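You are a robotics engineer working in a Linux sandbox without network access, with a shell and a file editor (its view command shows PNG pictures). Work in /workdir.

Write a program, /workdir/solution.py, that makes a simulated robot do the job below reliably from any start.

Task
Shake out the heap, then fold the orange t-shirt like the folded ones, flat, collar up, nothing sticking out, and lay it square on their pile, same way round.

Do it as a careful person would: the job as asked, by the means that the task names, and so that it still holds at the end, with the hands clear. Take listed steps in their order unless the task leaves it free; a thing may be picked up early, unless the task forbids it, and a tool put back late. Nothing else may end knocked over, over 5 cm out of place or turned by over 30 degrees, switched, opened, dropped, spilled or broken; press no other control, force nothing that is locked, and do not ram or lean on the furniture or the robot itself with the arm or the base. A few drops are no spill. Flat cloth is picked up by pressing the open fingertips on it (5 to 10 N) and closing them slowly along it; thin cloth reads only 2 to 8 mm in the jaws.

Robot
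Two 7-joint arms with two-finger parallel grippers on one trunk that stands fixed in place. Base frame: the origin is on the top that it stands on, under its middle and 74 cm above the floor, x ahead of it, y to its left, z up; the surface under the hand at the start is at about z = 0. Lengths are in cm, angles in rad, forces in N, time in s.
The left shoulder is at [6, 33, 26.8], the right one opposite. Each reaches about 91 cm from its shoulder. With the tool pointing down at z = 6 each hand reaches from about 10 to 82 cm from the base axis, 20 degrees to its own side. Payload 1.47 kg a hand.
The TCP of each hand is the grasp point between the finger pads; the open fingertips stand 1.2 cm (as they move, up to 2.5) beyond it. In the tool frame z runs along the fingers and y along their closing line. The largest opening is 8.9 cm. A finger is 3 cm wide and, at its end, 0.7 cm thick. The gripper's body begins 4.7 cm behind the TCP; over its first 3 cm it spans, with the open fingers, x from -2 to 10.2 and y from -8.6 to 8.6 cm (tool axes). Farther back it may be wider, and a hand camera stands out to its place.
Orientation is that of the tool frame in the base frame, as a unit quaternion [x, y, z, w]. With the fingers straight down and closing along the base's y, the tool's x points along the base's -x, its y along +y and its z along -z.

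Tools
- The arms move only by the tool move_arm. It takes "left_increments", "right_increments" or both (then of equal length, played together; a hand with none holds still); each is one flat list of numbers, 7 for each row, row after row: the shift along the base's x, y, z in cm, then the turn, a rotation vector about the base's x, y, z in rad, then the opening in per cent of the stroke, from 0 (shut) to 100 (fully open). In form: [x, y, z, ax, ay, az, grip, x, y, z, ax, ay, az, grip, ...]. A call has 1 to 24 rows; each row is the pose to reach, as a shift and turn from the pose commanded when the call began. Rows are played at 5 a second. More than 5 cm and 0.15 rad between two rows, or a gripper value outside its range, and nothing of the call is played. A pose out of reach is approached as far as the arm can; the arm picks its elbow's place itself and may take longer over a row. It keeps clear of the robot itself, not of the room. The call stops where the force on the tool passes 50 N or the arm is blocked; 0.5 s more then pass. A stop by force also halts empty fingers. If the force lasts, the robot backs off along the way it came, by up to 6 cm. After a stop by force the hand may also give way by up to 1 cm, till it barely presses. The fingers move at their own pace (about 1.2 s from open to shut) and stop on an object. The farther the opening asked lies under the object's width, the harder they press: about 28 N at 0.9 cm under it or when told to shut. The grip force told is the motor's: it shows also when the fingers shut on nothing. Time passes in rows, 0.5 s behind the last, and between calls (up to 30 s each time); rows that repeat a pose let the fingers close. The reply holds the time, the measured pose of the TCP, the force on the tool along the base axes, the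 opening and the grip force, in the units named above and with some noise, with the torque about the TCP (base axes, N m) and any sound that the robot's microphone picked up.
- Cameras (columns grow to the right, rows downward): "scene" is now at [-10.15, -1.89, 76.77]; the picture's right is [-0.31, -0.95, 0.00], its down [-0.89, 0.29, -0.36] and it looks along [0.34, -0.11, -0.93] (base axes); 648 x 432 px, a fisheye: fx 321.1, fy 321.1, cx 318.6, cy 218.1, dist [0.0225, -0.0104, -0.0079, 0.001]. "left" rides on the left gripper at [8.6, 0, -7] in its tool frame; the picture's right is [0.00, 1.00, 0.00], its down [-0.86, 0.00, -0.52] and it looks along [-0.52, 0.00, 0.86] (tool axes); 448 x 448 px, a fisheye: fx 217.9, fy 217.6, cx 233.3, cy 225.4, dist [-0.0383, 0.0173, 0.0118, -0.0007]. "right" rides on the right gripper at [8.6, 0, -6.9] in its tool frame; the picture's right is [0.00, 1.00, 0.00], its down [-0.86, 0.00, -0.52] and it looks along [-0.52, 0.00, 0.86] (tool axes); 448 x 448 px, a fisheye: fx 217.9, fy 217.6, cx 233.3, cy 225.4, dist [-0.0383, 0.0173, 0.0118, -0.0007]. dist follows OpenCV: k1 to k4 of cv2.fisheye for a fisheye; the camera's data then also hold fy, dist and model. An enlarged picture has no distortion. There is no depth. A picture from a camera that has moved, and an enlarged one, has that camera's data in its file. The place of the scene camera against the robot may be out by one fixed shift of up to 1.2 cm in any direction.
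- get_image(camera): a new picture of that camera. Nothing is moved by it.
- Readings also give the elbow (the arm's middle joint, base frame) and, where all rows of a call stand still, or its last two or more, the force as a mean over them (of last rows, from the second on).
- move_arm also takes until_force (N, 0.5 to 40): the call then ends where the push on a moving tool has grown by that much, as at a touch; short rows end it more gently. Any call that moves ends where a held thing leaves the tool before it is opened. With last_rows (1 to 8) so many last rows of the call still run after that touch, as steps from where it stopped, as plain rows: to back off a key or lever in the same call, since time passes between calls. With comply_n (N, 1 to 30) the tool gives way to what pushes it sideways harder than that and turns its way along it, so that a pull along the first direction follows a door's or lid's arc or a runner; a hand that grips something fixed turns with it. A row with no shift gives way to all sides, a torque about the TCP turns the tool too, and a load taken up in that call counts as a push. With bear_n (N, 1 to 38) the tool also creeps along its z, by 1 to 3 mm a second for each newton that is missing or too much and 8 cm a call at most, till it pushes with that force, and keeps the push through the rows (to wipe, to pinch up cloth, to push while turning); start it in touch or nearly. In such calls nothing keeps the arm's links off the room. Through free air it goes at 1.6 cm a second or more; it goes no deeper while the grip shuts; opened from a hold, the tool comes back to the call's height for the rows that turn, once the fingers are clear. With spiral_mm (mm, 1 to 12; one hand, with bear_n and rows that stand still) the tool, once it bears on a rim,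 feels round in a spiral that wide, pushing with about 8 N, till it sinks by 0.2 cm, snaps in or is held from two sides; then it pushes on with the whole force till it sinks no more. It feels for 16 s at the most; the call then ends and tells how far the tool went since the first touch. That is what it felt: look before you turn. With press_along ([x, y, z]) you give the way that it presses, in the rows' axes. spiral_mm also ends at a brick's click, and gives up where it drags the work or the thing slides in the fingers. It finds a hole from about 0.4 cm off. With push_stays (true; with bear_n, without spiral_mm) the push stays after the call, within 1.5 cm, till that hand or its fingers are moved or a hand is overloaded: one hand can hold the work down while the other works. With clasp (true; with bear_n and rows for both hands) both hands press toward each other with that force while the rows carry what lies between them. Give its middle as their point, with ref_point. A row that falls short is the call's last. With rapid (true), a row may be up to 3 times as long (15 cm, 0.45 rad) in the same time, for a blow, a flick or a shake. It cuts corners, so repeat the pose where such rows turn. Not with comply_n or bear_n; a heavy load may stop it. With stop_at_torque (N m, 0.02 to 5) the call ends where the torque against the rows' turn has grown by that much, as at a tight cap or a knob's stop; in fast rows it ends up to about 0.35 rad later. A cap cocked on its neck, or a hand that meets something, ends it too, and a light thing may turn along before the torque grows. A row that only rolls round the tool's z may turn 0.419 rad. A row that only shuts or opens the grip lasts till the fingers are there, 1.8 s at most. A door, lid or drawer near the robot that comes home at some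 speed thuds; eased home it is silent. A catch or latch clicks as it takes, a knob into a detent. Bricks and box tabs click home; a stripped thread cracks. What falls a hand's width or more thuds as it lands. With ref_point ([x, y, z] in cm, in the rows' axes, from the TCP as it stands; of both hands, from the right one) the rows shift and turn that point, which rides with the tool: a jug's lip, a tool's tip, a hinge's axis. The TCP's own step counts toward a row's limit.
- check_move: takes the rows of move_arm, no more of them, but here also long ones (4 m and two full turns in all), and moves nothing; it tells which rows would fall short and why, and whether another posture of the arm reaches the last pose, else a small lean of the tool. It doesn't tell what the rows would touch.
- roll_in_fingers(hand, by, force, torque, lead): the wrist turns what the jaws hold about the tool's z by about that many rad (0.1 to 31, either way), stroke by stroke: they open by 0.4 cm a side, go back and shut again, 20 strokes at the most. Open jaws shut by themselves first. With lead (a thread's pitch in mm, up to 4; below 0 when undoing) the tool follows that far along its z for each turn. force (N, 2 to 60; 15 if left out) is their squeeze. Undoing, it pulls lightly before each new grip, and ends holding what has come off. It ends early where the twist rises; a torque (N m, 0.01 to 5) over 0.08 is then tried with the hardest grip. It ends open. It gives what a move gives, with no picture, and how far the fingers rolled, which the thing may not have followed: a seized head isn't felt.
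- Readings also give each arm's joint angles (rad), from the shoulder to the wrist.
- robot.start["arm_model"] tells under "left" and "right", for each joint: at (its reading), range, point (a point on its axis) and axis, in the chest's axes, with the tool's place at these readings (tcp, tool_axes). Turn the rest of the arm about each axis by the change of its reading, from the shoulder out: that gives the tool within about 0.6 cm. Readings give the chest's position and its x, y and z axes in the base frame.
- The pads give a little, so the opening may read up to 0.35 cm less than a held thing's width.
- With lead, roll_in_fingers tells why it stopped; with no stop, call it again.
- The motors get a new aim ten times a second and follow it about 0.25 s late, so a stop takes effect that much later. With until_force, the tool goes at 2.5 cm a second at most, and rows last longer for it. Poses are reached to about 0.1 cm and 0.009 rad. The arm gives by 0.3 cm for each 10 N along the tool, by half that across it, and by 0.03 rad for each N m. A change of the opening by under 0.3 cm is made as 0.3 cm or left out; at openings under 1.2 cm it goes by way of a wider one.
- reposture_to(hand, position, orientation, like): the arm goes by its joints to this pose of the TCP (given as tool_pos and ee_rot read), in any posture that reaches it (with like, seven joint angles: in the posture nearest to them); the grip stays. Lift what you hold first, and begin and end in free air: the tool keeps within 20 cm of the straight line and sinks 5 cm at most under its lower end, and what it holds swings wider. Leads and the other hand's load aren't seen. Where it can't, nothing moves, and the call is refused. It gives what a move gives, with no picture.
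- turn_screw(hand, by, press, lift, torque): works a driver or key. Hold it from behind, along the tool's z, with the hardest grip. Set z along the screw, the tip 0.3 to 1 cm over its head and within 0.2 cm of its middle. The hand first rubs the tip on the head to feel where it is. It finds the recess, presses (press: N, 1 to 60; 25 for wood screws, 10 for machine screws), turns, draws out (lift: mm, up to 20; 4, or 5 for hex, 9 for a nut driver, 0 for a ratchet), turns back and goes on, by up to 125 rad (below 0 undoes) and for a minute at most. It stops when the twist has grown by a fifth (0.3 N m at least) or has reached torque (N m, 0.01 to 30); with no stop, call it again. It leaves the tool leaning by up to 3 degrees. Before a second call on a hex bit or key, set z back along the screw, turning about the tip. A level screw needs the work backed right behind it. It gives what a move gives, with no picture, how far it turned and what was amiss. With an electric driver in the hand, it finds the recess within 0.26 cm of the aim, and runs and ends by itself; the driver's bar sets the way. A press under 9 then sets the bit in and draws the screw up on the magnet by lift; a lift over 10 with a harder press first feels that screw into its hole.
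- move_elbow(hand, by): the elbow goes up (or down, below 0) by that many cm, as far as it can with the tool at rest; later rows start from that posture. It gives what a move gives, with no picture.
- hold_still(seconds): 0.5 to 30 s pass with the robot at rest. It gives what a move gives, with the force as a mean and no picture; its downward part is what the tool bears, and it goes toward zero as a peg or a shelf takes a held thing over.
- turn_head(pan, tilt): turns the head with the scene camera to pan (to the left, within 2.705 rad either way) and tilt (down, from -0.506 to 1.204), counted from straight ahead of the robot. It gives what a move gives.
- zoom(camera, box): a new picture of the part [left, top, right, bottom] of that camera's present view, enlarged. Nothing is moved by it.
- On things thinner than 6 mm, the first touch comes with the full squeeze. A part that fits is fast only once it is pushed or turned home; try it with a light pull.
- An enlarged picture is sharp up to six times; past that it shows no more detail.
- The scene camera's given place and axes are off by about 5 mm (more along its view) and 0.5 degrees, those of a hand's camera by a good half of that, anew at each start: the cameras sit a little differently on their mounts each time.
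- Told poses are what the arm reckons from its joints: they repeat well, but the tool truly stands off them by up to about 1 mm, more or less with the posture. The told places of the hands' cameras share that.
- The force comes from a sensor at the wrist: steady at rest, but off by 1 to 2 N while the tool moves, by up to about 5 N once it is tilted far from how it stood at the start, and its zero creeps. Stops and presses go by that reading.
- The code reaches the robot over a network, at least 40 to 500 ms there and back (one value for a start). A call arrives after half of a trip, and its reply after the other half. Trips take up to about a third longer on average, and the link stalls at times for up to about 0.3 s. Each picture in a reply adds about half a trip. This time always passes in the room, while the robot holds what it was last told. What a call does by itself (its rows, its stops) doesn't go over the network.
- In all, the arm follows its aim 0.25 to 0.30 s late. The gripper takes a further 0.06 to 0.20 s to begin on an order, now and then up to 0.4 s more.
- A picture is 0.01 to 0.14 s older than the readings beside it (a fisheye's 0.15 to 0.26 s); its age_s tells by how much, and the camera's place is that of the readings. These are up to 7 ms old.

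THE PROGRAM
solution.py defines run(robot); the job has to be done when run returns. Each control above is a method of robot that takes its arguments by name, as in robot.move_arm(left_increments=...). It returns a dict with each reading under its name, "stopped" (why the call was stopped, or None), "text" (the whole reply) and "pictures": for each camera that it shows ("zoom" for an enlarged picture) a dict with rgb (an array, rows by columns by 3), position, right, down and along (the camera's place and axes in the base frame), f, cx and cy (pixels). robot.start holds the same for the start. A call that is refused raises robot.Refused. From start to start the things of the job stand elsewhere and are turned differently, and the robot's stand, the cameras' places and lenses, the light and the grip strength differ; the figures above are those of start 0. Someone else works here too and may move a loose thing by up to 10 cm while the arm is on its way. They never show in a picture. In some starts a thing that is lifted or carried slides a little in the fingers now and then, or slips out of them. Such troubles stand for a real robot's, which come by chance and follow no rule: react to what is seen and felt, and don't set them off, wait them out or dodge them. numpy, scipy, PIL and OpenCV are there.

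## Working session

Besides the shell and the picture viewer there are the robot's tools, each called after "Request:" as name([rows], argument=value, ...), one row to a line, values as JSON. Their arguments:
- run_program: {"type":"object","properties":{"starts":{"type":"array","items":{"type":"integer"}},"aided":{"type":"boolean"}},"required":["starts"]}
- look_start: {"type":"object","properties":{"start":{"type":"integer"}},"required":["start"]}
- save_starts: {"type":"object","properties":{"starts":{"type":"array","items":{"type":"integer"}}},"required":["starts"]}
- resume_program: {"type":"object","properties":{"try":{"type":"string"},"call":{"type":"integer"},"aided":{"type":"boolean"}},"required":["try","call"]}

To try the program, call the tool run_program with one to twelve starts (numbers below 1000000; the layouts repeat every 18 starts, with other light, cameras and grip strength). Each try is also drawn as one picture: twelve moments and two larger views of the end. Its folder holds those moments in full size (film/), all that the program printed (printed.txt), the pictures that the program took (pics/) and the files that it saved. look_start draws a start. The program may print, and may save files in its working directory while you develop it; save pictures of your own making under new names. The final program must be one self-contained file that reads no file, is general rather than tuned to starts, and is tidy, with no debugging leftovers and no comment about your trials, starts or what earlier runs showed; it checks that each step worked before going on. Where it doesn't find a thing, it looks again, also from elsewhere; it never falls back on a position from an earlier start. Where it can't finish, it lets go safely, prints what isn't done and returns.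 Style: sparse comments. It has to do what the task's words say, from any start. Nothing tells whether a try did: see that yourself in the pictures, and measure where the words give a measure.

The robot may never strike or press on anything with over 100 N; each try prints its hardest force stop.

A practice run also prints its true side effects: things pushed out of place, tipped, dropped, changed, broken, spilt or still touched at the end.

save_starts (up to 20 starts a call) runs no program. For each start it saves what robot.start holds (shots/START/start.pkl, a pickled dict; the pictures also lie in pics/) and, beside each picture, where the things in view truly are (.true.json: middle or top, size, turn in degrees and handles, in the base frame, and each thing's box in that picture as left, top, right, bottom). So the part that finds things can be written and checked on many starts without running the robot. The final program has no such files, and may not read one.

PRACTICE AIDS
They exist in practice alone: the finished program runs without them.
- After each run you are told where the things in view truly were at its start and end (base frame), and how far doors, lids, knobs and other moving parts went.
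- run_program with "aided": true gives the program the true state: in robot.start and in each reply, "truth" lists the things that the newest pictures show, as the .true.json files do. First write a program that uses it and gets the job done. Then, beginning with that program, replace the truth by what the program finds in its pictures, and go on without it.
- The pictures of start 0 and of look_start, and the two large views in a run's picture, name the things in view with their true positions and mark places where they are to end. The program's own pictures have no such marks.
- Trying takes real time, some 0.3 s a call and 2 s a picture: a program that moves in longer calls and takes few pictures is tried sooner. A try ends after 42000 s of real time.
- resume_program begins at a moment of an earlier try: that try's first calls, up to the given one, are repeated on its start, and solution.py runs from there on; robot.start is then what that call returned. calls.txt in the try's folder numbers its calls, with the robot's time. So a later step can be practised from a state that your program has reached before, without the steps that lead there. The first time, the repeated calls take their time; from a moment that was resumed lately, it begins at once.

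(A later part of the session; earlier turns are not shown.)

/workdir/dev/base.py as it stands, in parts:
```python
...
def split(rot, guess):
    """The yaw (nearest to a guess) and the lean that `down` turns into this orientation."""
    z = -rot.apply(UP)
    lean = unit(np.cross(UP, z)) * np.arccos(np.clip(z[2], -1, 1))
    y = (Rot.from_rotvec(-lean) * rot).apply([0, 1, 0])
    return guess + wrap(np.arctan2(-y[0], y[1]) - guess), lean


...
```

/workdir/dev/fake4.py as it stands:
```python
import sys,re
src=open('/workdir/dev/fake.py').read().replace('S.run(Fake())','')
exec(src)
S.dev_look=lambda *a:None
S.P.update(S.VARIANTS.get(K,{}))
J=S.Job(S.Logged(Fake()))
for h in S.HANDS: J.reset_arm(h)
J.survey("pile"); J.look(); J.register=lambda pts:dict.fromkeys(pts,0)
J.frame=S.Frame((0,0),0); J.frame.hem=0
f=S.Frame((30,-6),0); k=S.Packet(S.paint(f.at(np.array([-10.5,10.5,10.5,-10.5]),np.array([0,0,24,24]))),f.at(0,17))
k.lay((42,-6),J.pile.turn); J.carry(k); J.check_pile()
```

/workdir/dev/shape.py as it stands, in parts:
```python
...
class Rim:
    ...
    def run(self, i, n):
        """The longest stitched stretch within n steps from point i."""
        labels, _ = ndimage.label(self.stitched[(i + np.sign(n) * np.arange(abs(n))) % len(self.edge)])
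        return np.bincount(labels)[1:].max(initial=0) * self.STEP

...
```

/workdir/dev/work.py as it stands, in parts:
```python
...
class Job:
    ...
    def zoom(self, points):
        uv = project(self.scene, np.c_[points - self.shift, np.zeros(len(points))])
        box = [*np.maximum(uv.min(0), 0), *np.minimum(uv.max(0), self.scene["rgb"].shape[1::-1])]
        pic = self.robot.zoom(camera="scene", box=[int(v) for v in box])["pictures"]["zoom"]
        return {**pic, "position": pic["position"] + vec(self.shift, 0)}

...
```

```bash
cd /workdir && (cat dev/fake4.py; echo; echo 'S.pat(J,0,-4,3,55,3); S.dev_top(J,"c"); S.pat(J,0,9.3,90,90,6); S.dev_zoom(J,J.pile.o,4)') > dev/fake5.py && python3 dev/fake5.py 398 && tail -26 /tmp/dry_start398/log.txt | cut -c1-200
```

```text
#19 dev_top:get_image t=19.2 (+0.0, real 0/2) | l [37.6, 49.3, 16.3] F[0, 0, 0] o4.44 g0 j3=0.0 | r [33.6, 33.0, 16.6] F[0, 0, 0] o4.44 g0 j3=0.0  
SNAP released centre [43.1  3.9] corners [[55.8, 32.9], [20.1, 25.7], [18.7, -14.0], [72.5, -3.1]] neck [ 47.5 -18.1] top 0.7 mid 0.2
#20 stroke:move_arm t=20.8 (+1.6, real 0/2) | l [36.4, 49.6, 9.0] F[0, 0, 0] o0.3 g0 j3=0.0 | r [32.3, 33.4, 9.4] F[0, 0, 0] o0.3 g0 j3=0.0  
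#21 stroke:move_arm t=22.2 (+1.4, real 0/2) | l [36.4, 49.6, 9.0] F[0, 0, 0] o0.3 g0 j3=0.0 | r [32.3, 33.4, 9.4] F[0, 0, 0] o0.3 g0 j3=0.0  
#22 stroke:move_arm t=23.4 (+1.2, real 0/2) | l [35.3, 49.9, 9.0] F[0, 0, 0] o0.3 g0 j3=0.0 | r [31.3, 33.6, 9.4] F[0, 0, 0] o0.3 g0 j3=0.0  
#23 stroke:move_arm t=24.2 (+0.8, real 0/2) | l [35.3, 49.9, 13.0] F[0, 0, 0] o0.3 g0 j3=0.0 | r [31.3, 33.6, 13.4] F[0, 0, 0] o0.3 g0 j3=0.0  
#24 park:move_arm t=26.6 (+2.4, real 0/2) | l [29.0, 46.0, 30.5] F[0, 0, 0] o4.44 g0 j3=0.0 | r [29.0, -46.0, 30.5] F[0, 0, 0] o4.44 g0 j3=0.0  
#25 from_above:move_arm t=27.8 (+1.2, real 0/2) | l [39.0, 39.9, 31.5] F[0, 0, 0] o4.44 g0 j3=0.0 | r [29.0, -46.0, 30.5] F[0, 0, 0] o4.44 g0 j3=0.0  
#26 hand_picture:get_image t=27.8 (+0.0, real 0/2) | l [39.0, 39.9, 31.5] F[0, 0, 0] o4.44 g0 j3=0.0 | r [29.0, -46.0, 30.5] F[0, 0, 0] o4.44 g0 j3=0.0  
#27 park:move_arm t=28.6 (+0.8, real 0/2) | l [29.0, 46.0, 30.5] F[0, 0, 0] o4.44 g0 j3=0.0 | r [29.0, -46.0, 30.5] F[0, 0, 0] o4.44 g0 j3=0.0  
on pile [-0.1  0.3] 0.0 beyond [1.  1.3]
packet [44.3 39.9] -0.24 [19.5 22.3] bulge 0.2 dent 0.1 spot [0.  5.5] D 16.6
#28 pat:move_arm t=29.8 (+1.2, real 0/2) | l [40.1, 40.8, 15.6] F[0, 0, 0] o0.3 g0 j3=0.0 | r [29.0, -46.0, 30.5] F[0, 0, 0] o4.44 g0 j3=0.0  
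#29 pat:move_arm t=30.8 (+1.0, real 0/2) | l [40.1, 40.8, 9.2] F[0, 0, 0] o0.3 g0 j3=0.0 | r [29.0, -46.0, 30.5] F[0, 0, 0] o4.44 g0 j3=0.0  
#30 pat:move_arm t=32.2 (+1.4, real 0/2) | l [40.1, 40.8, 9.2] F[0, 0, 0] o0.3 g0 j3=0.0 | r [29.0, -46.0, 30.5] F[0, 0, 0] o4.44 g0 j3=0.0  
#31 pat:move_arm t=33.0 (+0.8, real 0/2) | l [40.1, 40.8, 9.2] F[0, 0, 0] o4.88 g0 j3=0.0 | r [29.0, -46.0, 30.5] F[0, 0, 0] o4.44 g0 j3=0.0  
#32 pat:move_arm t=34.0 (+1.0, real 0/2) | l [40.1, 40.8, 14.2] F[0, 0, 0] o4.88 g0 j3=0.0 | r [29.0, -46.0, 30.5] F[0, 0, 0] o4.44 g0 j3=0.0  
#33 pat:move_arm t=35.4 (+1.4, real 0/2) | l [39.0, 39.9, 31.5] F[0, 0, 0] o4.88 g0 j3=0.0 | r [29.0, -46.0, 30.5] F[0, 0, 0] o4.44 g0 j3=0.0  
#34 dev_top:get_image t=35.4 (+0.0, real 0/2) | l [39.0, 39.9, 31.5] F[0, 0, 0] o4.88 g0 j3=0.0 | r [29.0, -46.0, 30.5] F[0, 0, 0] o4.44 g0 j3=0.0  
SNAP c centre [43.1  3.9] corners [[55.8, 32.9], [20.1, 25.7], [18.7, -14.0], [72.5, -3.1]] neck [ 47.5 -18.1] top 0.7 mid 0.2
#35 pat:move_arm t=36.6 (+1.2, real 0/2) | l [53.0, 37.6, 15.6] F[0, 0, 0] o7.99 g0 j3=0.0 | r [29.0, -46.0, 30.5] F[0, 0, 0] o4.44 g0 j3=0.0  
#36 pat:move_arm t=37.8 (+1.2, real 0/2) | l [53.0, 37.6, 8.3] F[0, 0, 0] o7.99 g0 j3=0.0 | r [29.0, -46.0, 30.5] F[0, 0, 0] o4.44 g0 j3=0.0  
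#37 pat:move_arm t=39.2 (+1.4, real 0/2) | l [53.0, 37.6, 8.3] F[0, 0, 0] o7.99 g0 j3=0.0 | r [29.0, -46.0, 30.5] F[0, 0, 0] o4.44 g0 j3=0.0  
#38 pat:move_arm t=40.2 (+1.0, real 0/2) | l [53.0, 37.6, 13.3] F[0, 0, 0] o7.99 g0 j3=0.0 | r [29.0, -46.0, 30.5] F[0, 0, 0] o4.44 g0 j3=0.0  
#39 pat:move_arm t=41.6 (+1.4, real 0/2) | l [39.0, 39.9, 31.5] F[0, 0, 0] o7.99 g0 j3=0.0 | r [29.0, -46.0, 30.5] F[0, 0, 0] o4.44 g0 j3=0.0  
#40 dev_zoom:zoom t=41.6 (+0.0, real 0/2) | l [39.0, 39.9, 31.5] F[0, 0, 0] o7.99 g0 j3=0.0 | r [29.0, -46.0, 30.5] F[0, 0, 0] o4.44 g0 j3=0.0  
```

Request:
run_program(starts=[396,398,399,401,403,407,408,409,410,411,412,413], aided=true)

```text
start 396: the program ran to its end; ended at 153 s after 83 calls; force stops 0; side effects: none; picture: runs/026_start396/film.png
truly, at the start (base frame, cm): orange t-shirt middle [31.7, -3.8, 0.2], its own corners (two of the hem, then the upper outer ends) [[57.4, 14.8, 0.2], [57.9, -21.7, 0.3], [19.4, -31.5, 0.3], [18.6, 23.4, 0.3]], the middle of its top edge [9.3, -4.2, 0.2], 100% lying open; folded orange t-shirt middle [45.2, 37.6, 3.1], turned 78.0 degrees; folded orange t-shirt middle [44.5, 39.0, 1.0], turned 75.0 degrees
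truly, at the end (base frame, cm): orange t-shirt middle [44.6, 38.4, 5.2], its own corners (two of the hem, then the upper outer ends) [[32.0, 36.2, 4.2], [33.8, 47.0, 4.1], [43.5, 45.0, 5.1], [44.2, 43.0, 5.7]], the middle of its top edge [33.4, 41.6, 5.2], 28% lying open; folded orange t-shirt middle [45.2, 37.6, 3.1], turned 78.0 degrees; folded orange t-shirt middle [44.5, 39.0, 1.0], turned 75.0 degrees

start 398: the program ran to its end; ended at 149 s after 80 calls; force stops 0; side effects: none; picture: runs/026_start398/film.png
truly, at the start (base frame, cm): orange t-shirt middle [37.4, -2.9, 0.2], its own corners (two of the hem, then the upper outer ends) [[64.1, 14.2, 0.2], [62.5, -22.2, 0.2], [23.5, -29.7, 0.3], [25.9, 25.1, 0.3]], the middle of its top edge [15.0, -1.9, 0.2], 100% lying open; folded orange t-shirt middle [43.9, 39.9, 3.1], turned 76.0 degrees; folded orange t-shirt middle [43.1, 41.2, 1.0], turned 74.0 degrees
truly, at the end (base frame, cm): orange t-shirt middle [44.7, 40.1, 5.3], its own corners (two of the hem, then the upper outer ends) [[32.7, 39.8, 5.2], [36.0, 47.3, 5.5], [46.9, 49.2, 5.0], [44.3, 44.8, 6.1]], the middle of its top edge [33.3, 43.9, 4.3], 28% lying open; folded orange t-shirt middle [43.9, 39.9, 3.1], turned 76.0 degrees; folded orange t-shirt middle [43.1, 41.2, 1.0], turned 74.0 degrees

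start 399: the program ran to its end; ended at 159 s after 83 calls; force stops 0; side effects: none; picture: runs/026_start399/film.png
truly, at the start (base frame, cm): orange t-shirt middle [37.1, -2.2, 0.2], its own corners (two of the hem, then the upper outer ends) [[63.2, 15.8, 0.2], [62.9, -20.7, 0.3], [24.2, -29.5, 0.3], [24.7, 25.4, 0.3]], the middle of its top edge [14.7, -2.0, 0.2], 100% lying open; folded orange t-shirt middle [46.5, 38.9, 3.1], turned 80.0 degrees; folded orange t-shirt middle [45.7, 40.5, 1.0], turned 77.0 degrees
truly, at the end (base frame, cm): orange t-shirt middle [48.2, 41.1, 5.6], its own corners (two of the hem, then the upper outer ends) [[33.8, 38.0, 5.3], [36.7, 44.4, 5.5], [47.0, 44.8, 5.0], [48.8, 46.4, 5.7]], the middle of its top edge [43.0, 46.8, 6.6], 27% lying open; folded orange t-shirt middle [46.5, 38.9, 3.1], turned 80.0 degrees; folded orange t-shirt middle [45.7, 40.5, 1.0], turned 77.0 degrees

start 401: the program ran to its end; ended at 153 s after 82 calls; force stops 0; side effects: none; picture: runs/026_start401/film.png
truly, at the start (base frame, cm): orange t-shirt middle [35.3, -2.4, 0.2], its own corners (two of the hem, then the upper outer ends) [[61.1, 16.0, 0.2], [61.4, -20.5, 0.3], [22.8, -29.9, 0.3], [22.4, 24.9, 0.3]], the middle of its top edge [12.9, -2.6, 0.2], 100% lying open; folded orange t-shirt middle [47.3, 39.7, 3.1], turned 93.0 degrees; folded orange t-shirt middle [46.2, 40.2, 1.0], turned 91.0 degrees
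truly, at the end (base frame, cm): orange t-shirt middle [45.8, 39.7, 5.2], its own corners (two of the hem, then the upper outer ends) [[34.1, 35.6, 4.5], [33.9, 43.5, 4.0], [42.0, 42.0, 4.7], [43.0, 44.2, 5.5]], the middle of its top edge [34.3, 37.4, 3.9], 27% lying open; folded orange t-shirt middle [47.3, 39.7, 3.1], turned 93.0 degrees; folded orange t-shirt middle [46.2, 40.2, 1.0], turned 91.0 degrees

start 403: the program ran to its end; ended at 146 s after 81 calls; force stops 0; side effects: none; picture: runs/026_start403/film.png
truly, at the start (base frame, cm): orange t-shirt middle [36.7, -4.5, 0.2], its own corners (two of the hem, then the upper outer ends) [[60.9, 16.1, 0.2], [64.2, -20.3, 0.3], [26.6, -33.0, 0.3], [21.5, 21.7, 0.3]], the middle of its top edge [14.4, -6.6, 0.2], 100% lying open; folded orange t-shirt middle [45.3, 38.7, 3.1], turned 100.0 degrees; folded orange t-shirt middle [44.0, 38.6, 1.0], turned 97.0 degrees
truly, at the end (base frame, cm): orange t-shirt middle [44.1, 39.3, 5.2], its own corners (two of the hem, then the upper outer ends) [[33.1, 33.8, 4.4], [31.8, 41.6, 5.1], [40.0, 44.3, 5.1], [42.1, 44.5, 5.8]], the middle of its top edge [32.2, 37.7, 4.6], 27% lying open; folded orange t-shirt middle [45.3, 38.7, 3.1], turned 100.0 degrees; folded orange t-shirt middle [44.0, 38.6, 1.0], turned 97.0 degrees

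start 407: the program ran to its end; ended at 168 s after 84 calls; force stops 0; side effects: none; picture: runs/026_start407/film.png
truly, at the start (base frame, cm): orange t-shirt middle [37.5, -4.9, 0.2], its own corners (two of the hem, then the upper outer ends) [[63.7, 13.1, 0.2], [63.3, -23.4, 0.3], [24.5, -32.2, 0.3], [25.1, 22.7, 0.3]], the middle of its top edge [15.1, -4.7, 0.2], 100% lying open; folded orange t-shirt middle [47.6, 37.0, 3.1], turned 89.0 degrees; folded orange t-shirt middle [46.7, 37.9, 1.0], turned 87.0 degrees
truly, at the end (base frame, cm): orange t-shirt middle [45.9, 37.7, 5.2], its own corners (two of the hem, then the upper outer ends) [[34.5, 34.3, 5.3], [34.7, 42.1, 4.1], [42.1, 35.0, 4.6], [44.3, 42.5, 6.1]], the middle of its top edge [34.6, 35.5, 3.6], 27% lying open; folded orange t-shirt middle [47.6, 37.0, 3.1], turned 89.0 degrees; folded orange t-shirt middle [46.7, 37.9, 1.0], turned 87.0 degrees

start 408: the program ran to its end; ended at 170 s after 82 calls; force stops 0; side effects: none; picture: runs/026_start408/film.png
truly, at the start (base frame, cm): orange t-shirt middle [36.5, -2.5, 0.2], its own corners (two of the hem, then the upper outer ends) [[61.8, 16.6, 0.2], [63.1, -19.9, 0.3], [24.8, -30.4, 0.3], [22.9, 24.4, 0.3]], the middle of its top edge [14.1, -3.3, 0.2], 100% lying open; folded orange t-shirt middle [46.7, 37.0, 3.1], turned 89.0 degrees; folded orange t-shirt middle [45.7, 37.9, 1.0], turned 87.0 degrees
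truly, at the end (base frame, cm): orange t-shirt middle [46.7, 37.4, 5.4], its own corners (two of the hem, then the upper outer ends) [[35.2, 34.3, 4.6], [35.5, 42.0, 5.7], [43.5, 41.5, 5.1], [45.2, 42.6, 5.7]], the middle of its top edge [35.1, 38.8, 4.3], 27% lying open; folded orange t-shirt middle [46.7, 37.0, 3.1], turned 89.0 degrees; folded orange t-shirt middle [45.7, 37.9, 1.0], turned 87.0 degrees

start 409: the program ran to its end; ended at 166 s after 81 calls; force stops 0; side effects: none; picture: runs/026_start409/film.png
truly, at the start (base frame, cm): orange t-shirt middle [35.8, -4.7, 0.2], its own corners (two of the hem, then the upper outer ends) [[62.8, 12.0, 0.2], [60.6, -24.5, 0.3], [21.4, -31.3, 0.3], [24.8, 23.5, 0.3]], the middle of its top edge [13.4, -3.3, 0.2], 100% lying open; folded orange t-shirt middle [46.6, 39.8, 3.1], turned 83.0 degrees; folded orange t-shirt middle [45.8, 41.3, 1.0], turned 80.0 degrees
truly, at the end (base frame, cm): orange t-shirt middle [45.9, 40.6, 5.3], its own corners (two of the hem, then the upper outer ends) [[34.3, 38.0, 4.7], [35.5, 46.1, 5.3], [42.6, 47.7, 5.2], [45.3, 46.3, 6.3]], the middle of its top edge [34.2, 40.9, 4.1], 28% lying open; folded orange t-shirt middle [46.6, 39.8, 3.1], turned 83.0 degrees; folded orange t-shirt middle [45.8, 41.3, 1.0], turned 80.0 degrees

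start 410: the program ran to its end; ended at 158 s after 82 calls; force stops 0; side effects: none; picture: runs/026_start410/film.png
truly, at the start (base frame, cm): orange t-shirt middle [34.5, -5.1, 0.2], its own corners (two of the hem, then the upper outer ends) [[57.9, 16.3, 0.2], [62.6, -19.9, 0.3], [25.4, -34.0, 0.3], [18.4, 20.5, 0.3]], the middle of its top edge [12.3, -8.0, 0.2], 100% lying open; folded orange t-shirt middle [44.8, 39.6, 3.1], turned 76.0 degrees; folded orange t-shirt middle [44.0, 40.9, 1.0], turned 73.0 degrees
truly, at the end (base frame, cm): orange t-shirt middle [45.1, 40.1, 5.3], its own corners (two of the hem, then the upper outer ends) [[32.6, 38.5, 5.2], [35.7, 47.0, 5.0], [43.2, 46.1, 5.1], [45.6, 45.2, 5.8]], the middle of its top edge [33.9, 43.7, 4.3], 27% lying open; folded orange t-shirt middle [44.8, 39.6, 3.1], turned 76.0 degrees; folded orange t-shirt middle [44.0, 40.9, 1.0], turned 73.0 degrees

start 411: the program ran to its end; ended at 154 s after 82 calls; force stops 0; side effects: none; picture: runs/026_start411/film.png
truly, at the start (base frame, cm): orange t-shirt middle [35.4, -2.7, 0.2], its own corners (two of the hem, then the upper outer ends) [[61.3, 15.6, 0.2], [61.5, -20.8, 0.3], [22.8, -30.2, 0.3], [22.6, 24.7, 0.3]], the middle of its top edge [13.0, -2.8, 0.2], 100% lying open; folded orange t-shirt middle [47.0, 37.6, 3.1], turned 98.0 degrees; folded orange t-shirt middle [45.6, 37.6, 1.0], turned 95.0 degrees
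truly, at the end (base frame, cm): orange t-shirt middle [47.3, 38.6, 5.3], its own corners (two of the hem, then the upper outer ends) [[36.2, 33.1, 4.9], [35.8, 40.9, 6.4], [44.6, 44.9, 5.1], [45.8, 44.1, 6.2]], the middle of its top edge [35.9, 39.3, 4.9], 27% lying open; folded orange t-shirt middle [46.9, 37.6, 3.1], turned 98.0 degrees; folded orange t-shirt middle [45.6, 37.6, 1.0], turned 95.0 degrees

start 412: the program ran to its end; ended at 151 s after 82 calls; force stops 0; side effects: none; picture: runs/026_start412/film.png
truly, at the start (base frame, cm): orange t-shirt middle [30.7, -0.2, 0.2], its own corners (two of the hem, then the upper outer ends) [[59.2, 13.8, 0.2], [53.5, -22.2, 0.3], [13.9, -25.3, 0.3], [22.4, 28.9, 0.3]], the middle of its top edge [8.6, 3.3, 0.2], 100% lying open; folded orange t-shirt middle [42.9, 41.7, 3.1], turned 91.0 degrees; folded orange t-shirt middle [41.9, 42.4, 1.0], turned 89.0 degrees
truly, at the end (base frame, cm): orange t-shirt middle [43.7, 41.6, 5.3], its own corners (two of the hem, then the upper outer ends) [[32.2, 38.0, 5.7], [33.0, 44.5, 5.0], [40.0, 42.0, 4.6], [43.0, 34.5, 5.1]], the middle of its top edge [32.1, 40.7, 5.0], 27% lying open; folded orange t-shirt middle [42.9, 41.7, 3.1], turned 91.0 degrees; folded orange t-shirt middle [41.9, 42.4, 1.0], turned 89.0 degrees

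start 413: the program ran to its end; ended at 142 s after 81 calls; force stops 0; side effects: none; picture: runs/026_start413/film.png
truly, at the start (base frame, cm): orange t-shirt middle [37.8, -8.9, 0.2], its own corners (two of the hem, then the upper outer ends) [[62.6, 10.9, 0.2], [64.8, -25.5, 0.3], [26.8, -37.0, 0.3], [23.5, 17.8, 0.3]], the middle of its top edge [15.4, -10.2, 0.2], 100% lying open; folded orange t-shirt middle [45.6, 33.0, 3.1], turned 93.0 degrees; folded orange t-shirt middle [44.5, 33.5, 1.0], turned 90.0 degrees
truly, at the end (base frame, cm): orange t-shirt middle [44.9, 33.9, 5.3], its own corners (two of the hem, then the upper outer ends) [[35.0, 28.9, 5.6], [33.9, 37.0, 5.0], [41.5, 41.1, 5.1], [42.4, 39.5, 6.0]], the middle of its top edge [33.3, 34.1, 4.5], 27% lying open; folded orange t-shirt middle [45.6, 33.0, 3.1], turned 93.0 degrees; folded orange t-shirt middle [44.5, 33.5, 1.0], turned 90.0 degrees
```

```bash
cd /workdir; for d in runs/026_*; do echo "== $d $(grep -m1 '^P ' $d/log.txt | cut -c1-14)"; grep -E "^(SNAP|on pile|ok|RETRY|Trace|depth)" $d/log.txt | cut -c1-200; done
```

```text
== runs/026_start396 P {}
depth 5.9
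SNAP released centre [-0.8 -0.9] corners [[9.3, 10.3], [-11.2, 9.4], [-10.5, -13.1], [10.3, -12.1]] neck [ -0.9 -12.2] top 7.6 mid 5.3
on pile [-0.3 -0.8] 0.02 beyond [0.6 0.9]
ok True
SNAP stroked centre [-0.7 -1. ] corners [[9.3, 10.3], [-11.1, 9.3], [-10.5, -13.2], [10.2, -12.3]] neck [ -0.6 -12.3] top 7.5 mid 5.2
SNAP collar centre [-0.9 -0.9] corners [[9.2, 10.2], [-11.1, 9.3], [-10.5, -13.1], [10.2, -12.3]] neck [ -1.2 -12.6] top 7.6 mid 5.2
SNAP fold centre [-0.9 -0.9] corners [[9.2, 10.3], [-11.1, 9.3], [-10.6, -13.3], [10.2, -12.3]] neck [ -1.2 -12.6] top 7.5 mid 5.2
== runs/026_start398 P {'release': 
depth 5.2
SNAP released centre [0.4 0.4] corners [[11.2, 11.1], [-9.2, 11.6], [-9.5, -11.0], [10.4, -10.4]] neck [  0.4 -11.6] top 7.8 mid 5.4
on pile [0.4 0.2] -0.03 beyond [0.5 0.4]
ok True
SNAP stroked centre [0.4 0.3] corners [[11.2, 11.1], [-9.2, 11.6], [-9.7, -11.0], [10.3, -10.6]] neck [  0.6 -11.6] top 7.1 mid 5.3
SNAP collar centre [-0.   0.3] corners [[11.0, 10.8], [-9.3, 11.7], [-10.3, -10.5], [9.7, -10.6]] neck [ -0.4 -11.7] top 7.2 mid 5.3
SNAP fold centre [-0.   0.3] corners [[11.0, 10.9], [-9.3, 11.7], [-9.8, -11.1], [9.7, -10.6]] neck [ -0.4 -11.7] top 7.2 mid 5.3
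== runs/026_start399 P {}
depth 6.0
SNAP released centre [-2.   1.2] corners [[8.9, 10.5], [-10.7, 11.0], [-9.9, -11.5], [9.7, -11.2]] neck [-5.8 -5.4] top 11.2 mid 5.8
on pile [-1.1  0.1] 0.02 beyond [1.3 0.4]
ok True
SNAP stroked centre [-2.   1.1] corners [[8.9, 10.6], [-10.8, 10.9], [-10.3, -11.5], [9.6, -11.5]] neck [-5.8 -5.6] top 11.2 mid 5.8
SNAP collar centre [-2.3  1.2] corners [[8.9, 10.5], [-10.7, 11.3], [-10.5, -11.5], [9.6, -11.5]] neck [-6.7 -5.2] top 10.7 mid 5.7
SNAP fold centre [-2.3  1.2] corners [[8.9, 10.6], [-10.7, 11.3], [-10.5, -11.5], [9.6, -11.5]] neck [-6.7 -5.1] top 10.7 mid 5.6
== runs/026_start401 P {'release': 
depth 5.5
SNAP released centre [ 0.2 -1.2] corners [[10.6, -12.7], [9.7, 10.1], [-10.2, 9.2], [-9.1, -13.5]] neck [  2.2 -12.9] top 7.4 mid 5.3
on pile [ 0.1 -1.2] 0.03 beyond [0.2 1.8]
ok True
SNAP stroked centre [ 0.2 -1.5] corners [[11.7, -11.3], [9.9, 9.6], [-10.3, 8.8], [-9.1, -13.7]] neck [  2.4 -13.1] top 7.1 mid 5.3
SNAP collar centre [ 0.2 -1.6] corners [[11.7, -11.3], [9.9, 9.6], [-10.3, 8.8], [-9.1, -13.7]] neck [  2.4 -13.1] top 7.1 mid 5.3
SNAP fold centre [ 0.2 -1.5] corners [[11.7, -11.3], [9.6, 9.8], [-10.3, 8.9], [-9.1, -13.7]] neck [  2.4 -13.1] top 7.0 mid 5.2
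== runs/026_start403 P {}
depth 5.2
SNAP released centre [-0.9 -0.9] corners [[9.3, -11.7], [9.3, 10.2], [-11.0, 9.7], [-9.8, -13.0]] neck [ -0.5 -12.8] top 7.4 mid 5.4
on pile [-0.3 -1.3] 0.02 beyond [0.6 1.9]
ok True
SNAP stroked centre [-0.8 -1.2] corners [[9.2, -12.4], [9.3, 9.9], [-10.9, 9.6], [-10.3, -13.0]] neck [ -0.4 -13.3] top 7.1 mid 5.3
SNAP collar centre [-1.  -1.2] corners [[9.3, -12.5], [9.3, 9.8], [-10.9, 9.6], [-10.4, -13.0]] neck [ -0.8 -13.2] top 7.3 mid 5.3
SNAP fold centre [-1.  -1.2] corners [[9.3, -12.5], [9.3, 9.8], [-10.9, 9.6], [-10.4, -13.0]] neck [ -0.8 -13.2] top 7.2 mid 5.2
== runs/026_start407 P {'release': 
depth 5.2
SNAP released centre [-0.9 -1.8] corners [[9.7, -11.7], [8.3, 10.1], [-11.9, 7.9], [-10.4, -13.6]] neck [  1.3 -13.4] top 7.3 mid 5.3
on pile [-0.8 -1.2] 0.08 beyond [0.9 1.8]
ok True
SNAP stroked centre [-0.9 -2. ] corners [[9.6, -12.3], [8.3, 10.1], [-11.9, 7.7], [-10.4, -13.6]] neck [  1.3 -13.5] top 7.2 mid 5.2
SNAP collar centre [-0.6 -2. ] corners [[9.7, -12.3], [8.3, 10.1], [-11.8, 7.5], [-10.4, -13.6]] neck [  2.3 -13.1] top 7.5 mid 5.2
SNAP fold centre [-0.6 -2. ] corners [[9.7, -12.3], [8.2, 10.3], [-11.8, 7.5], [-10.4, -13.6]] neck [  2.3 -13.1] top 7.5 mid 5.2
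== runs/026_start408 P {}
depth 5.2
SNAP released centre [-0.  -0.3] corners [[10.6, 9.6], [-9.4, 10.3], [-9.7, -11.7], [9.5, -11.8]] neck [ -0.7 -11.9] top 8.0 mid 5.4
on pile [-0.1 -0.5] -0.03 beyond [0.3 0.7]
ok True
SNAP stroked centre [-0.  -0.3] corners [[10.6, 9.6], [-9.4, 10.3], [-9.9, -11.7], [9.6, -12.1]] neck [ -0.8 -12.1] top 8.0 mid 5.4
SNAP collar centre [-0.1 -0.3] corners [[10.8, 9.2], [-9.4, 10.3], [-9.9, -11.7], [9.6, -12.1]] neck [ -1. -12.] top 8.0 mid 5.4
SNAP fold centre [-0.1 -0.3] corners [[10.5, 9.6], [-9.3, 10.3], [-9.9, -11.7], [9.6, -12.1]] neck [ -1. -12.] top 8.0 mid 5.4
== runs/026_start409 P {'release': 
depth 5.2
SNAP released centre [ 0.2 -0.7] corners [[9.9, 10.8], [-10.4, 9.1], [-9.5, -12.7], [10.5, -11.2]] neck [  2.4 -12.1] top 7.3 mid 5.4
on pile [ 0.5 -0.8] 0.05 beyond [0.5 1. ]
ok True
SNAP stroked centre [ 0.3 -1. ] corners [[9.8, 10.5], [-10.4, 9.0], [-9.4, -12.8], [10.5, -11.7]] neck [  2.5 -12.1] top 7.2 mid 5.3
SNAP collar centre [-0.5 -1.2] corners [[9.9, 9.4], [-10.3, 9.2], [-10.0, -13.2], [10.4, -10.9]] neck [  1.1 -12.7] top 7.6 mid 5.3
SNAP fold centre [-0.5 -1.1] corners [[9.9, 9.4], [-10.4, 9.1], [-10.0, -13.2], [10.4, -10.9]] neck [  1.1 -12.7] top 7.4 mid 5.3
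== runs/026_start410 P {}
depth 5.2
SNAP released centre [-0.   0.2] corners [[10.6, 10.5], [-9.7, 11.2], [-10.2, -10.2], [9.7, -10.9]] neck [  0.  -11.6] top 8.6 mid 5.4
on pile [ 0.  -0.5] -0.04 beyond [0.1 0.7]
ok True
SNAP stroked centre [-0.1 -0.1] corners [[10.6, 10.5], [-9.7, 11.2], [-9.8, -11.4], [9.2, -11.7]] neck [  0.1 -11.8] top 7.3 mid 5.4
SNAP collar centre [-0.3 -0. ] corners [[10.5, 10.3], [-9.7, 11.2], [-9.9, -11.4], [9.2, -11.7]] neck [ -0.5 -11.8] top 7.6 mid 5.4
SNAP fold centre [-0.3 -0. ] corners [[10.5, 10.3], [-9.7, 11.2], [-10.1, -11.3], [9.2, -11.7]] neck [ -0.5 -11.8] top 7.6 mid 5.3
== runs/026_start411 P {'release': 
depth 5.5
SNAP released centre [-0.4  0.3] corners [[9.9, -10.9], [10.6, 10.4], [-9.9, 11.2], [-10.0, -11.1]] neck [ -1.2 -11. ] top 8.4 mid 5.4
on pile [-0.3 -0. ] -0.05 beyond [0.5 0. ]
ok True
SNAP stroked centre [-0.4  0.2] corners [[9.3, -11.8], [10.6, 10.2], [-9.8, 11.2], [-9.9, -11.5]] neck [ -1.2 -11.1] top 7.3 mid 5.4
SNAP collar centre [-0.7  0.1] corners [[9.3, -11.9], [10.6, 10.0], [-9.9, 11.3], [-9.9, -11.5]] neck [ -2.4 -11.2] top 7.9 mid 5.4
SNAP fold centre [-0.7  0.1] corners [[9.3, -11.9], [10.5, 10.0], [-9.8, 11.3], [-9.9, -11.5]] neck [ -2.4 -11.2] top 7.9 mid 5.3
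== runs/026_start412 P {}
depth 5.2
SNAP released centre [0.3 0.4] corners [[10.3, -10.3], [9.9, 11.8], [-10.3, 10.8], [-9.5, -11.1]] neck [  1.5 -11.2] top 7.8 mid 5.4
on pile [0.3 0.3] 0.04 beyond [0.5 0.6]
ok True
SNAP stroked centre [0.3 0.3] corners [[10.5, -10.7], [9.8, 11.8], [-10.3, 10.7], [-9.6, -11.2]] neck [  1.7 -11.2] top 7.8 mid 5.4
SNAP collar centre [0.2 0.3] corners [[10.5, -10.7], [9.8, 11.7], [-10.3, 10.8], [-9.8, -11.2]] neck [  1.5 -11.3] top 7.2 mid 5.3
SNAP fold centre [0.2 0.3] corners [[10.5, -10.7], [9.7, 11.7], [-10.3, 10.9], [-9.8, -11.2]] neck [  1.5 -11.3] top 7.3 mid 5.3
== runs/026_start413 P {'release': 
depth 5.3
SNAP released centre [-0.6 -1.2] corners [[10.2, 9.2], [-10.0, 9.9], [-11.0, -12.3], [9.9, -11.7]] neck [ -1.  -12.6] top 7.3 mid 5.3
on pile [-0.3 -0.7] -0.0 beyond [0.4 0.8]
ok True
SNAP stroked centre [-0.6 -1.2] corners [[9.8, -11.9], [10.2, 9.2], [-10.0, 9.8], [-11.2, -12.6]] neck [ -0.9 -12.7] top 7.3 mid 5.3
SNAP collar centre [-0.8 -1.3] corners [[9.8, -11.9], [10.2, 9.2], [-10.0, 9.9], [-11.3, -12.6]] neck [ -1.1 -12.9] top 7.5 mid 5.3
SNAP fold centre [-0.8 -1.3] corners [[9.8, -11.9], [10.1, 9.2], [-10.0, 9.9], [-11.3, -12.6]] neck [ -1.1 -12.9] top 7.5 mid 5.3
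```

```bash
cd /workdir && python3 - <<'E'
import cv2,glob,numpy as np,subprocess,re
spec=[]
for s in (396,398,399,401,403,407,408,409,410,411,412,413):
    fs=sorted(glob.glob(f'runs/026_start{s}/pics/*_left.png')); spec.append(f"{s}:{fs[-4].split('/')[-1][:3]}")
subprocess.run(['python3','dev/fin3.py','26',','.join(spec),'400']); print(spec)
im=cv2.imread('pics/m.png')
d='runs/026_start399/pics/'; L=sorted(glob.glob(d+'*_left.png')); Z=sorted(glob.glob(d+'*zoom.png'))
ex=[cv2.resize(cv2.imread(f),(400,400)) for f in (L[-5],Z[-1])]
im[800:1200,800:1600]=np.hstack(ex)
z=cv2.imread(Z[-2]); h,w=z.shape[:2]; im[800:1200,1600:2000]=cv2.resize(z[h//8:h*5//8,w//2-h//4:w//2+h//4],(400,400))
cv2.imwrite('pics/m.png',im)
E
grep -A14 "^depth" runs/026_start399/log.txt | cut -c1-220; grep "^packet" runs/026_start399/log.txt
```

```text
['396:087', '398:083', '399:087', '401:085', '403:084', '407:089', '408:086', '409:084', '410:086', '411:086', '412:084', '413:084']
depth 6.0
#49 pinch:move_arm t=102.7 (+3.0, real 9/3088) | l [36.8, 4.4, 14.4] F[0, 0, 0] o7.53 g0 j3=1.1 | r [30.7, -11.6, 14.4] F[0, -1, 0] o7.53 g0 j3=0.4  
#50 hand_picture:get_image t=102.7 (+0.0, real 2/3091)  
#51 hand_picture:get_image t=102.7 (+0.0, real 2/3093)  
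register [ 0.2 -0.2] 0.91 {'left': (array([0.4, 0.2]), 0.9), 'right': (array([ 0.2, -0.2]), 0.96)}
#52 pinch:move_arm t=104.9 (+2.2, real 42/3135) | l [37.5, 4.4, 2.4] F[1, 0, 6] o7.59 g3 j3=0.9 | r [31.0, -11.7, 2.4] F[0, 0, 0] o7.56 g0 j3=0.3  
#53 pinch:move_arm t=111.2 (+6.3, real 468/3603) | l [37.5, 4.4, 3.3] F[1, -1, 7] o0.8 g27 j3=0.9 | r [31.0, -11.8, 2.8] F[-3, -1, 9] o0.59 g8 j3=0.3  
#54 move:move_arm t=114.0 (+2.8, real 181/3784) | l [51.7, -1.0, 29.1] F[0, -1, 0] o0.77 g26 j3=1.0 | r [45.8, -17.4, 29.1] F[-1, 0, 0] o0.49 g28 j3=0.4  
#55 move:move_arm t=118.7 (+4.7, real 295/4080) | l [58.3, 44.6, 26.6] F[0, -2, 0] o0.77 g25 j3=-1.2 | r [54.5, 27.6, 26.5] F[-1, 0, -1] o0.45 g28 j3=2.0  
#56 move:move_arm t=122.0 (+3.3, real 203/4282) | l [40.0, 48.7, 8.3] F[1, -1, 1] o0.73 g24 j3=-0.6 | r [36.3, 31.7, 8.7] F[0, 0, 0] o0.45 g28 j3=2.6  
#57 spread:move_arm t=124.8 (+2.8, real 106/4389) | l [40.1, 48.8, 15.8] F[0, 0, 0] o4.48 g0 j3=-0.4 | r [36.3, 31.7, 16.2] F[0, 0, 0] o4.48 g0 j3=2.5  
#58 dev_top:get_image t=124.8 (+0.0, real 2/4391)  
SNAP released centre [-2.   1.2] corners [[8.9, 10.5], [-10.7, 11.0], [-9.9, -11.5], [9.7, -11.2]] neck [-5.8 -5.4] top 11.2 mid 5.8
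#59 stroke:move_arm t=127.8 (+3.0, real 21/4411) | l [39.7, 48.8, 8.6] F[0, 0, 0] o0.21 g0 j3=-0.4 | r [35.8, 31.8, 9.0] F[0, 0, 0] o0.32 g0 j3=2.7  
#60 stroke:move_arm t=129.3 (+1.5, real 58/4469) | l [39.6, 48.8, 8.2] F[0, 0, 0] o0.21 g0 j3=-0.4 | r [35.9, 31.9, 8.4] F[-1, 0, 0] o0.32 g0 j3=2.7  
packet [50.6 -1.1] -3.1 [21.2 24.2] bulge 1.7 dent 0.6 spot [-0.7  3.9] D 16.0
packet [43.8 -7. ] -0.37 [21.1 25.6] bulge 0.4 dent 0.6 spot [-0.7  6.4] D 19.2
packet [46.9 40.2] -0.2 [20.8 22. ] bulge 1.1 dent 0.4 spot [-0.8  5.9] D 16.9
```

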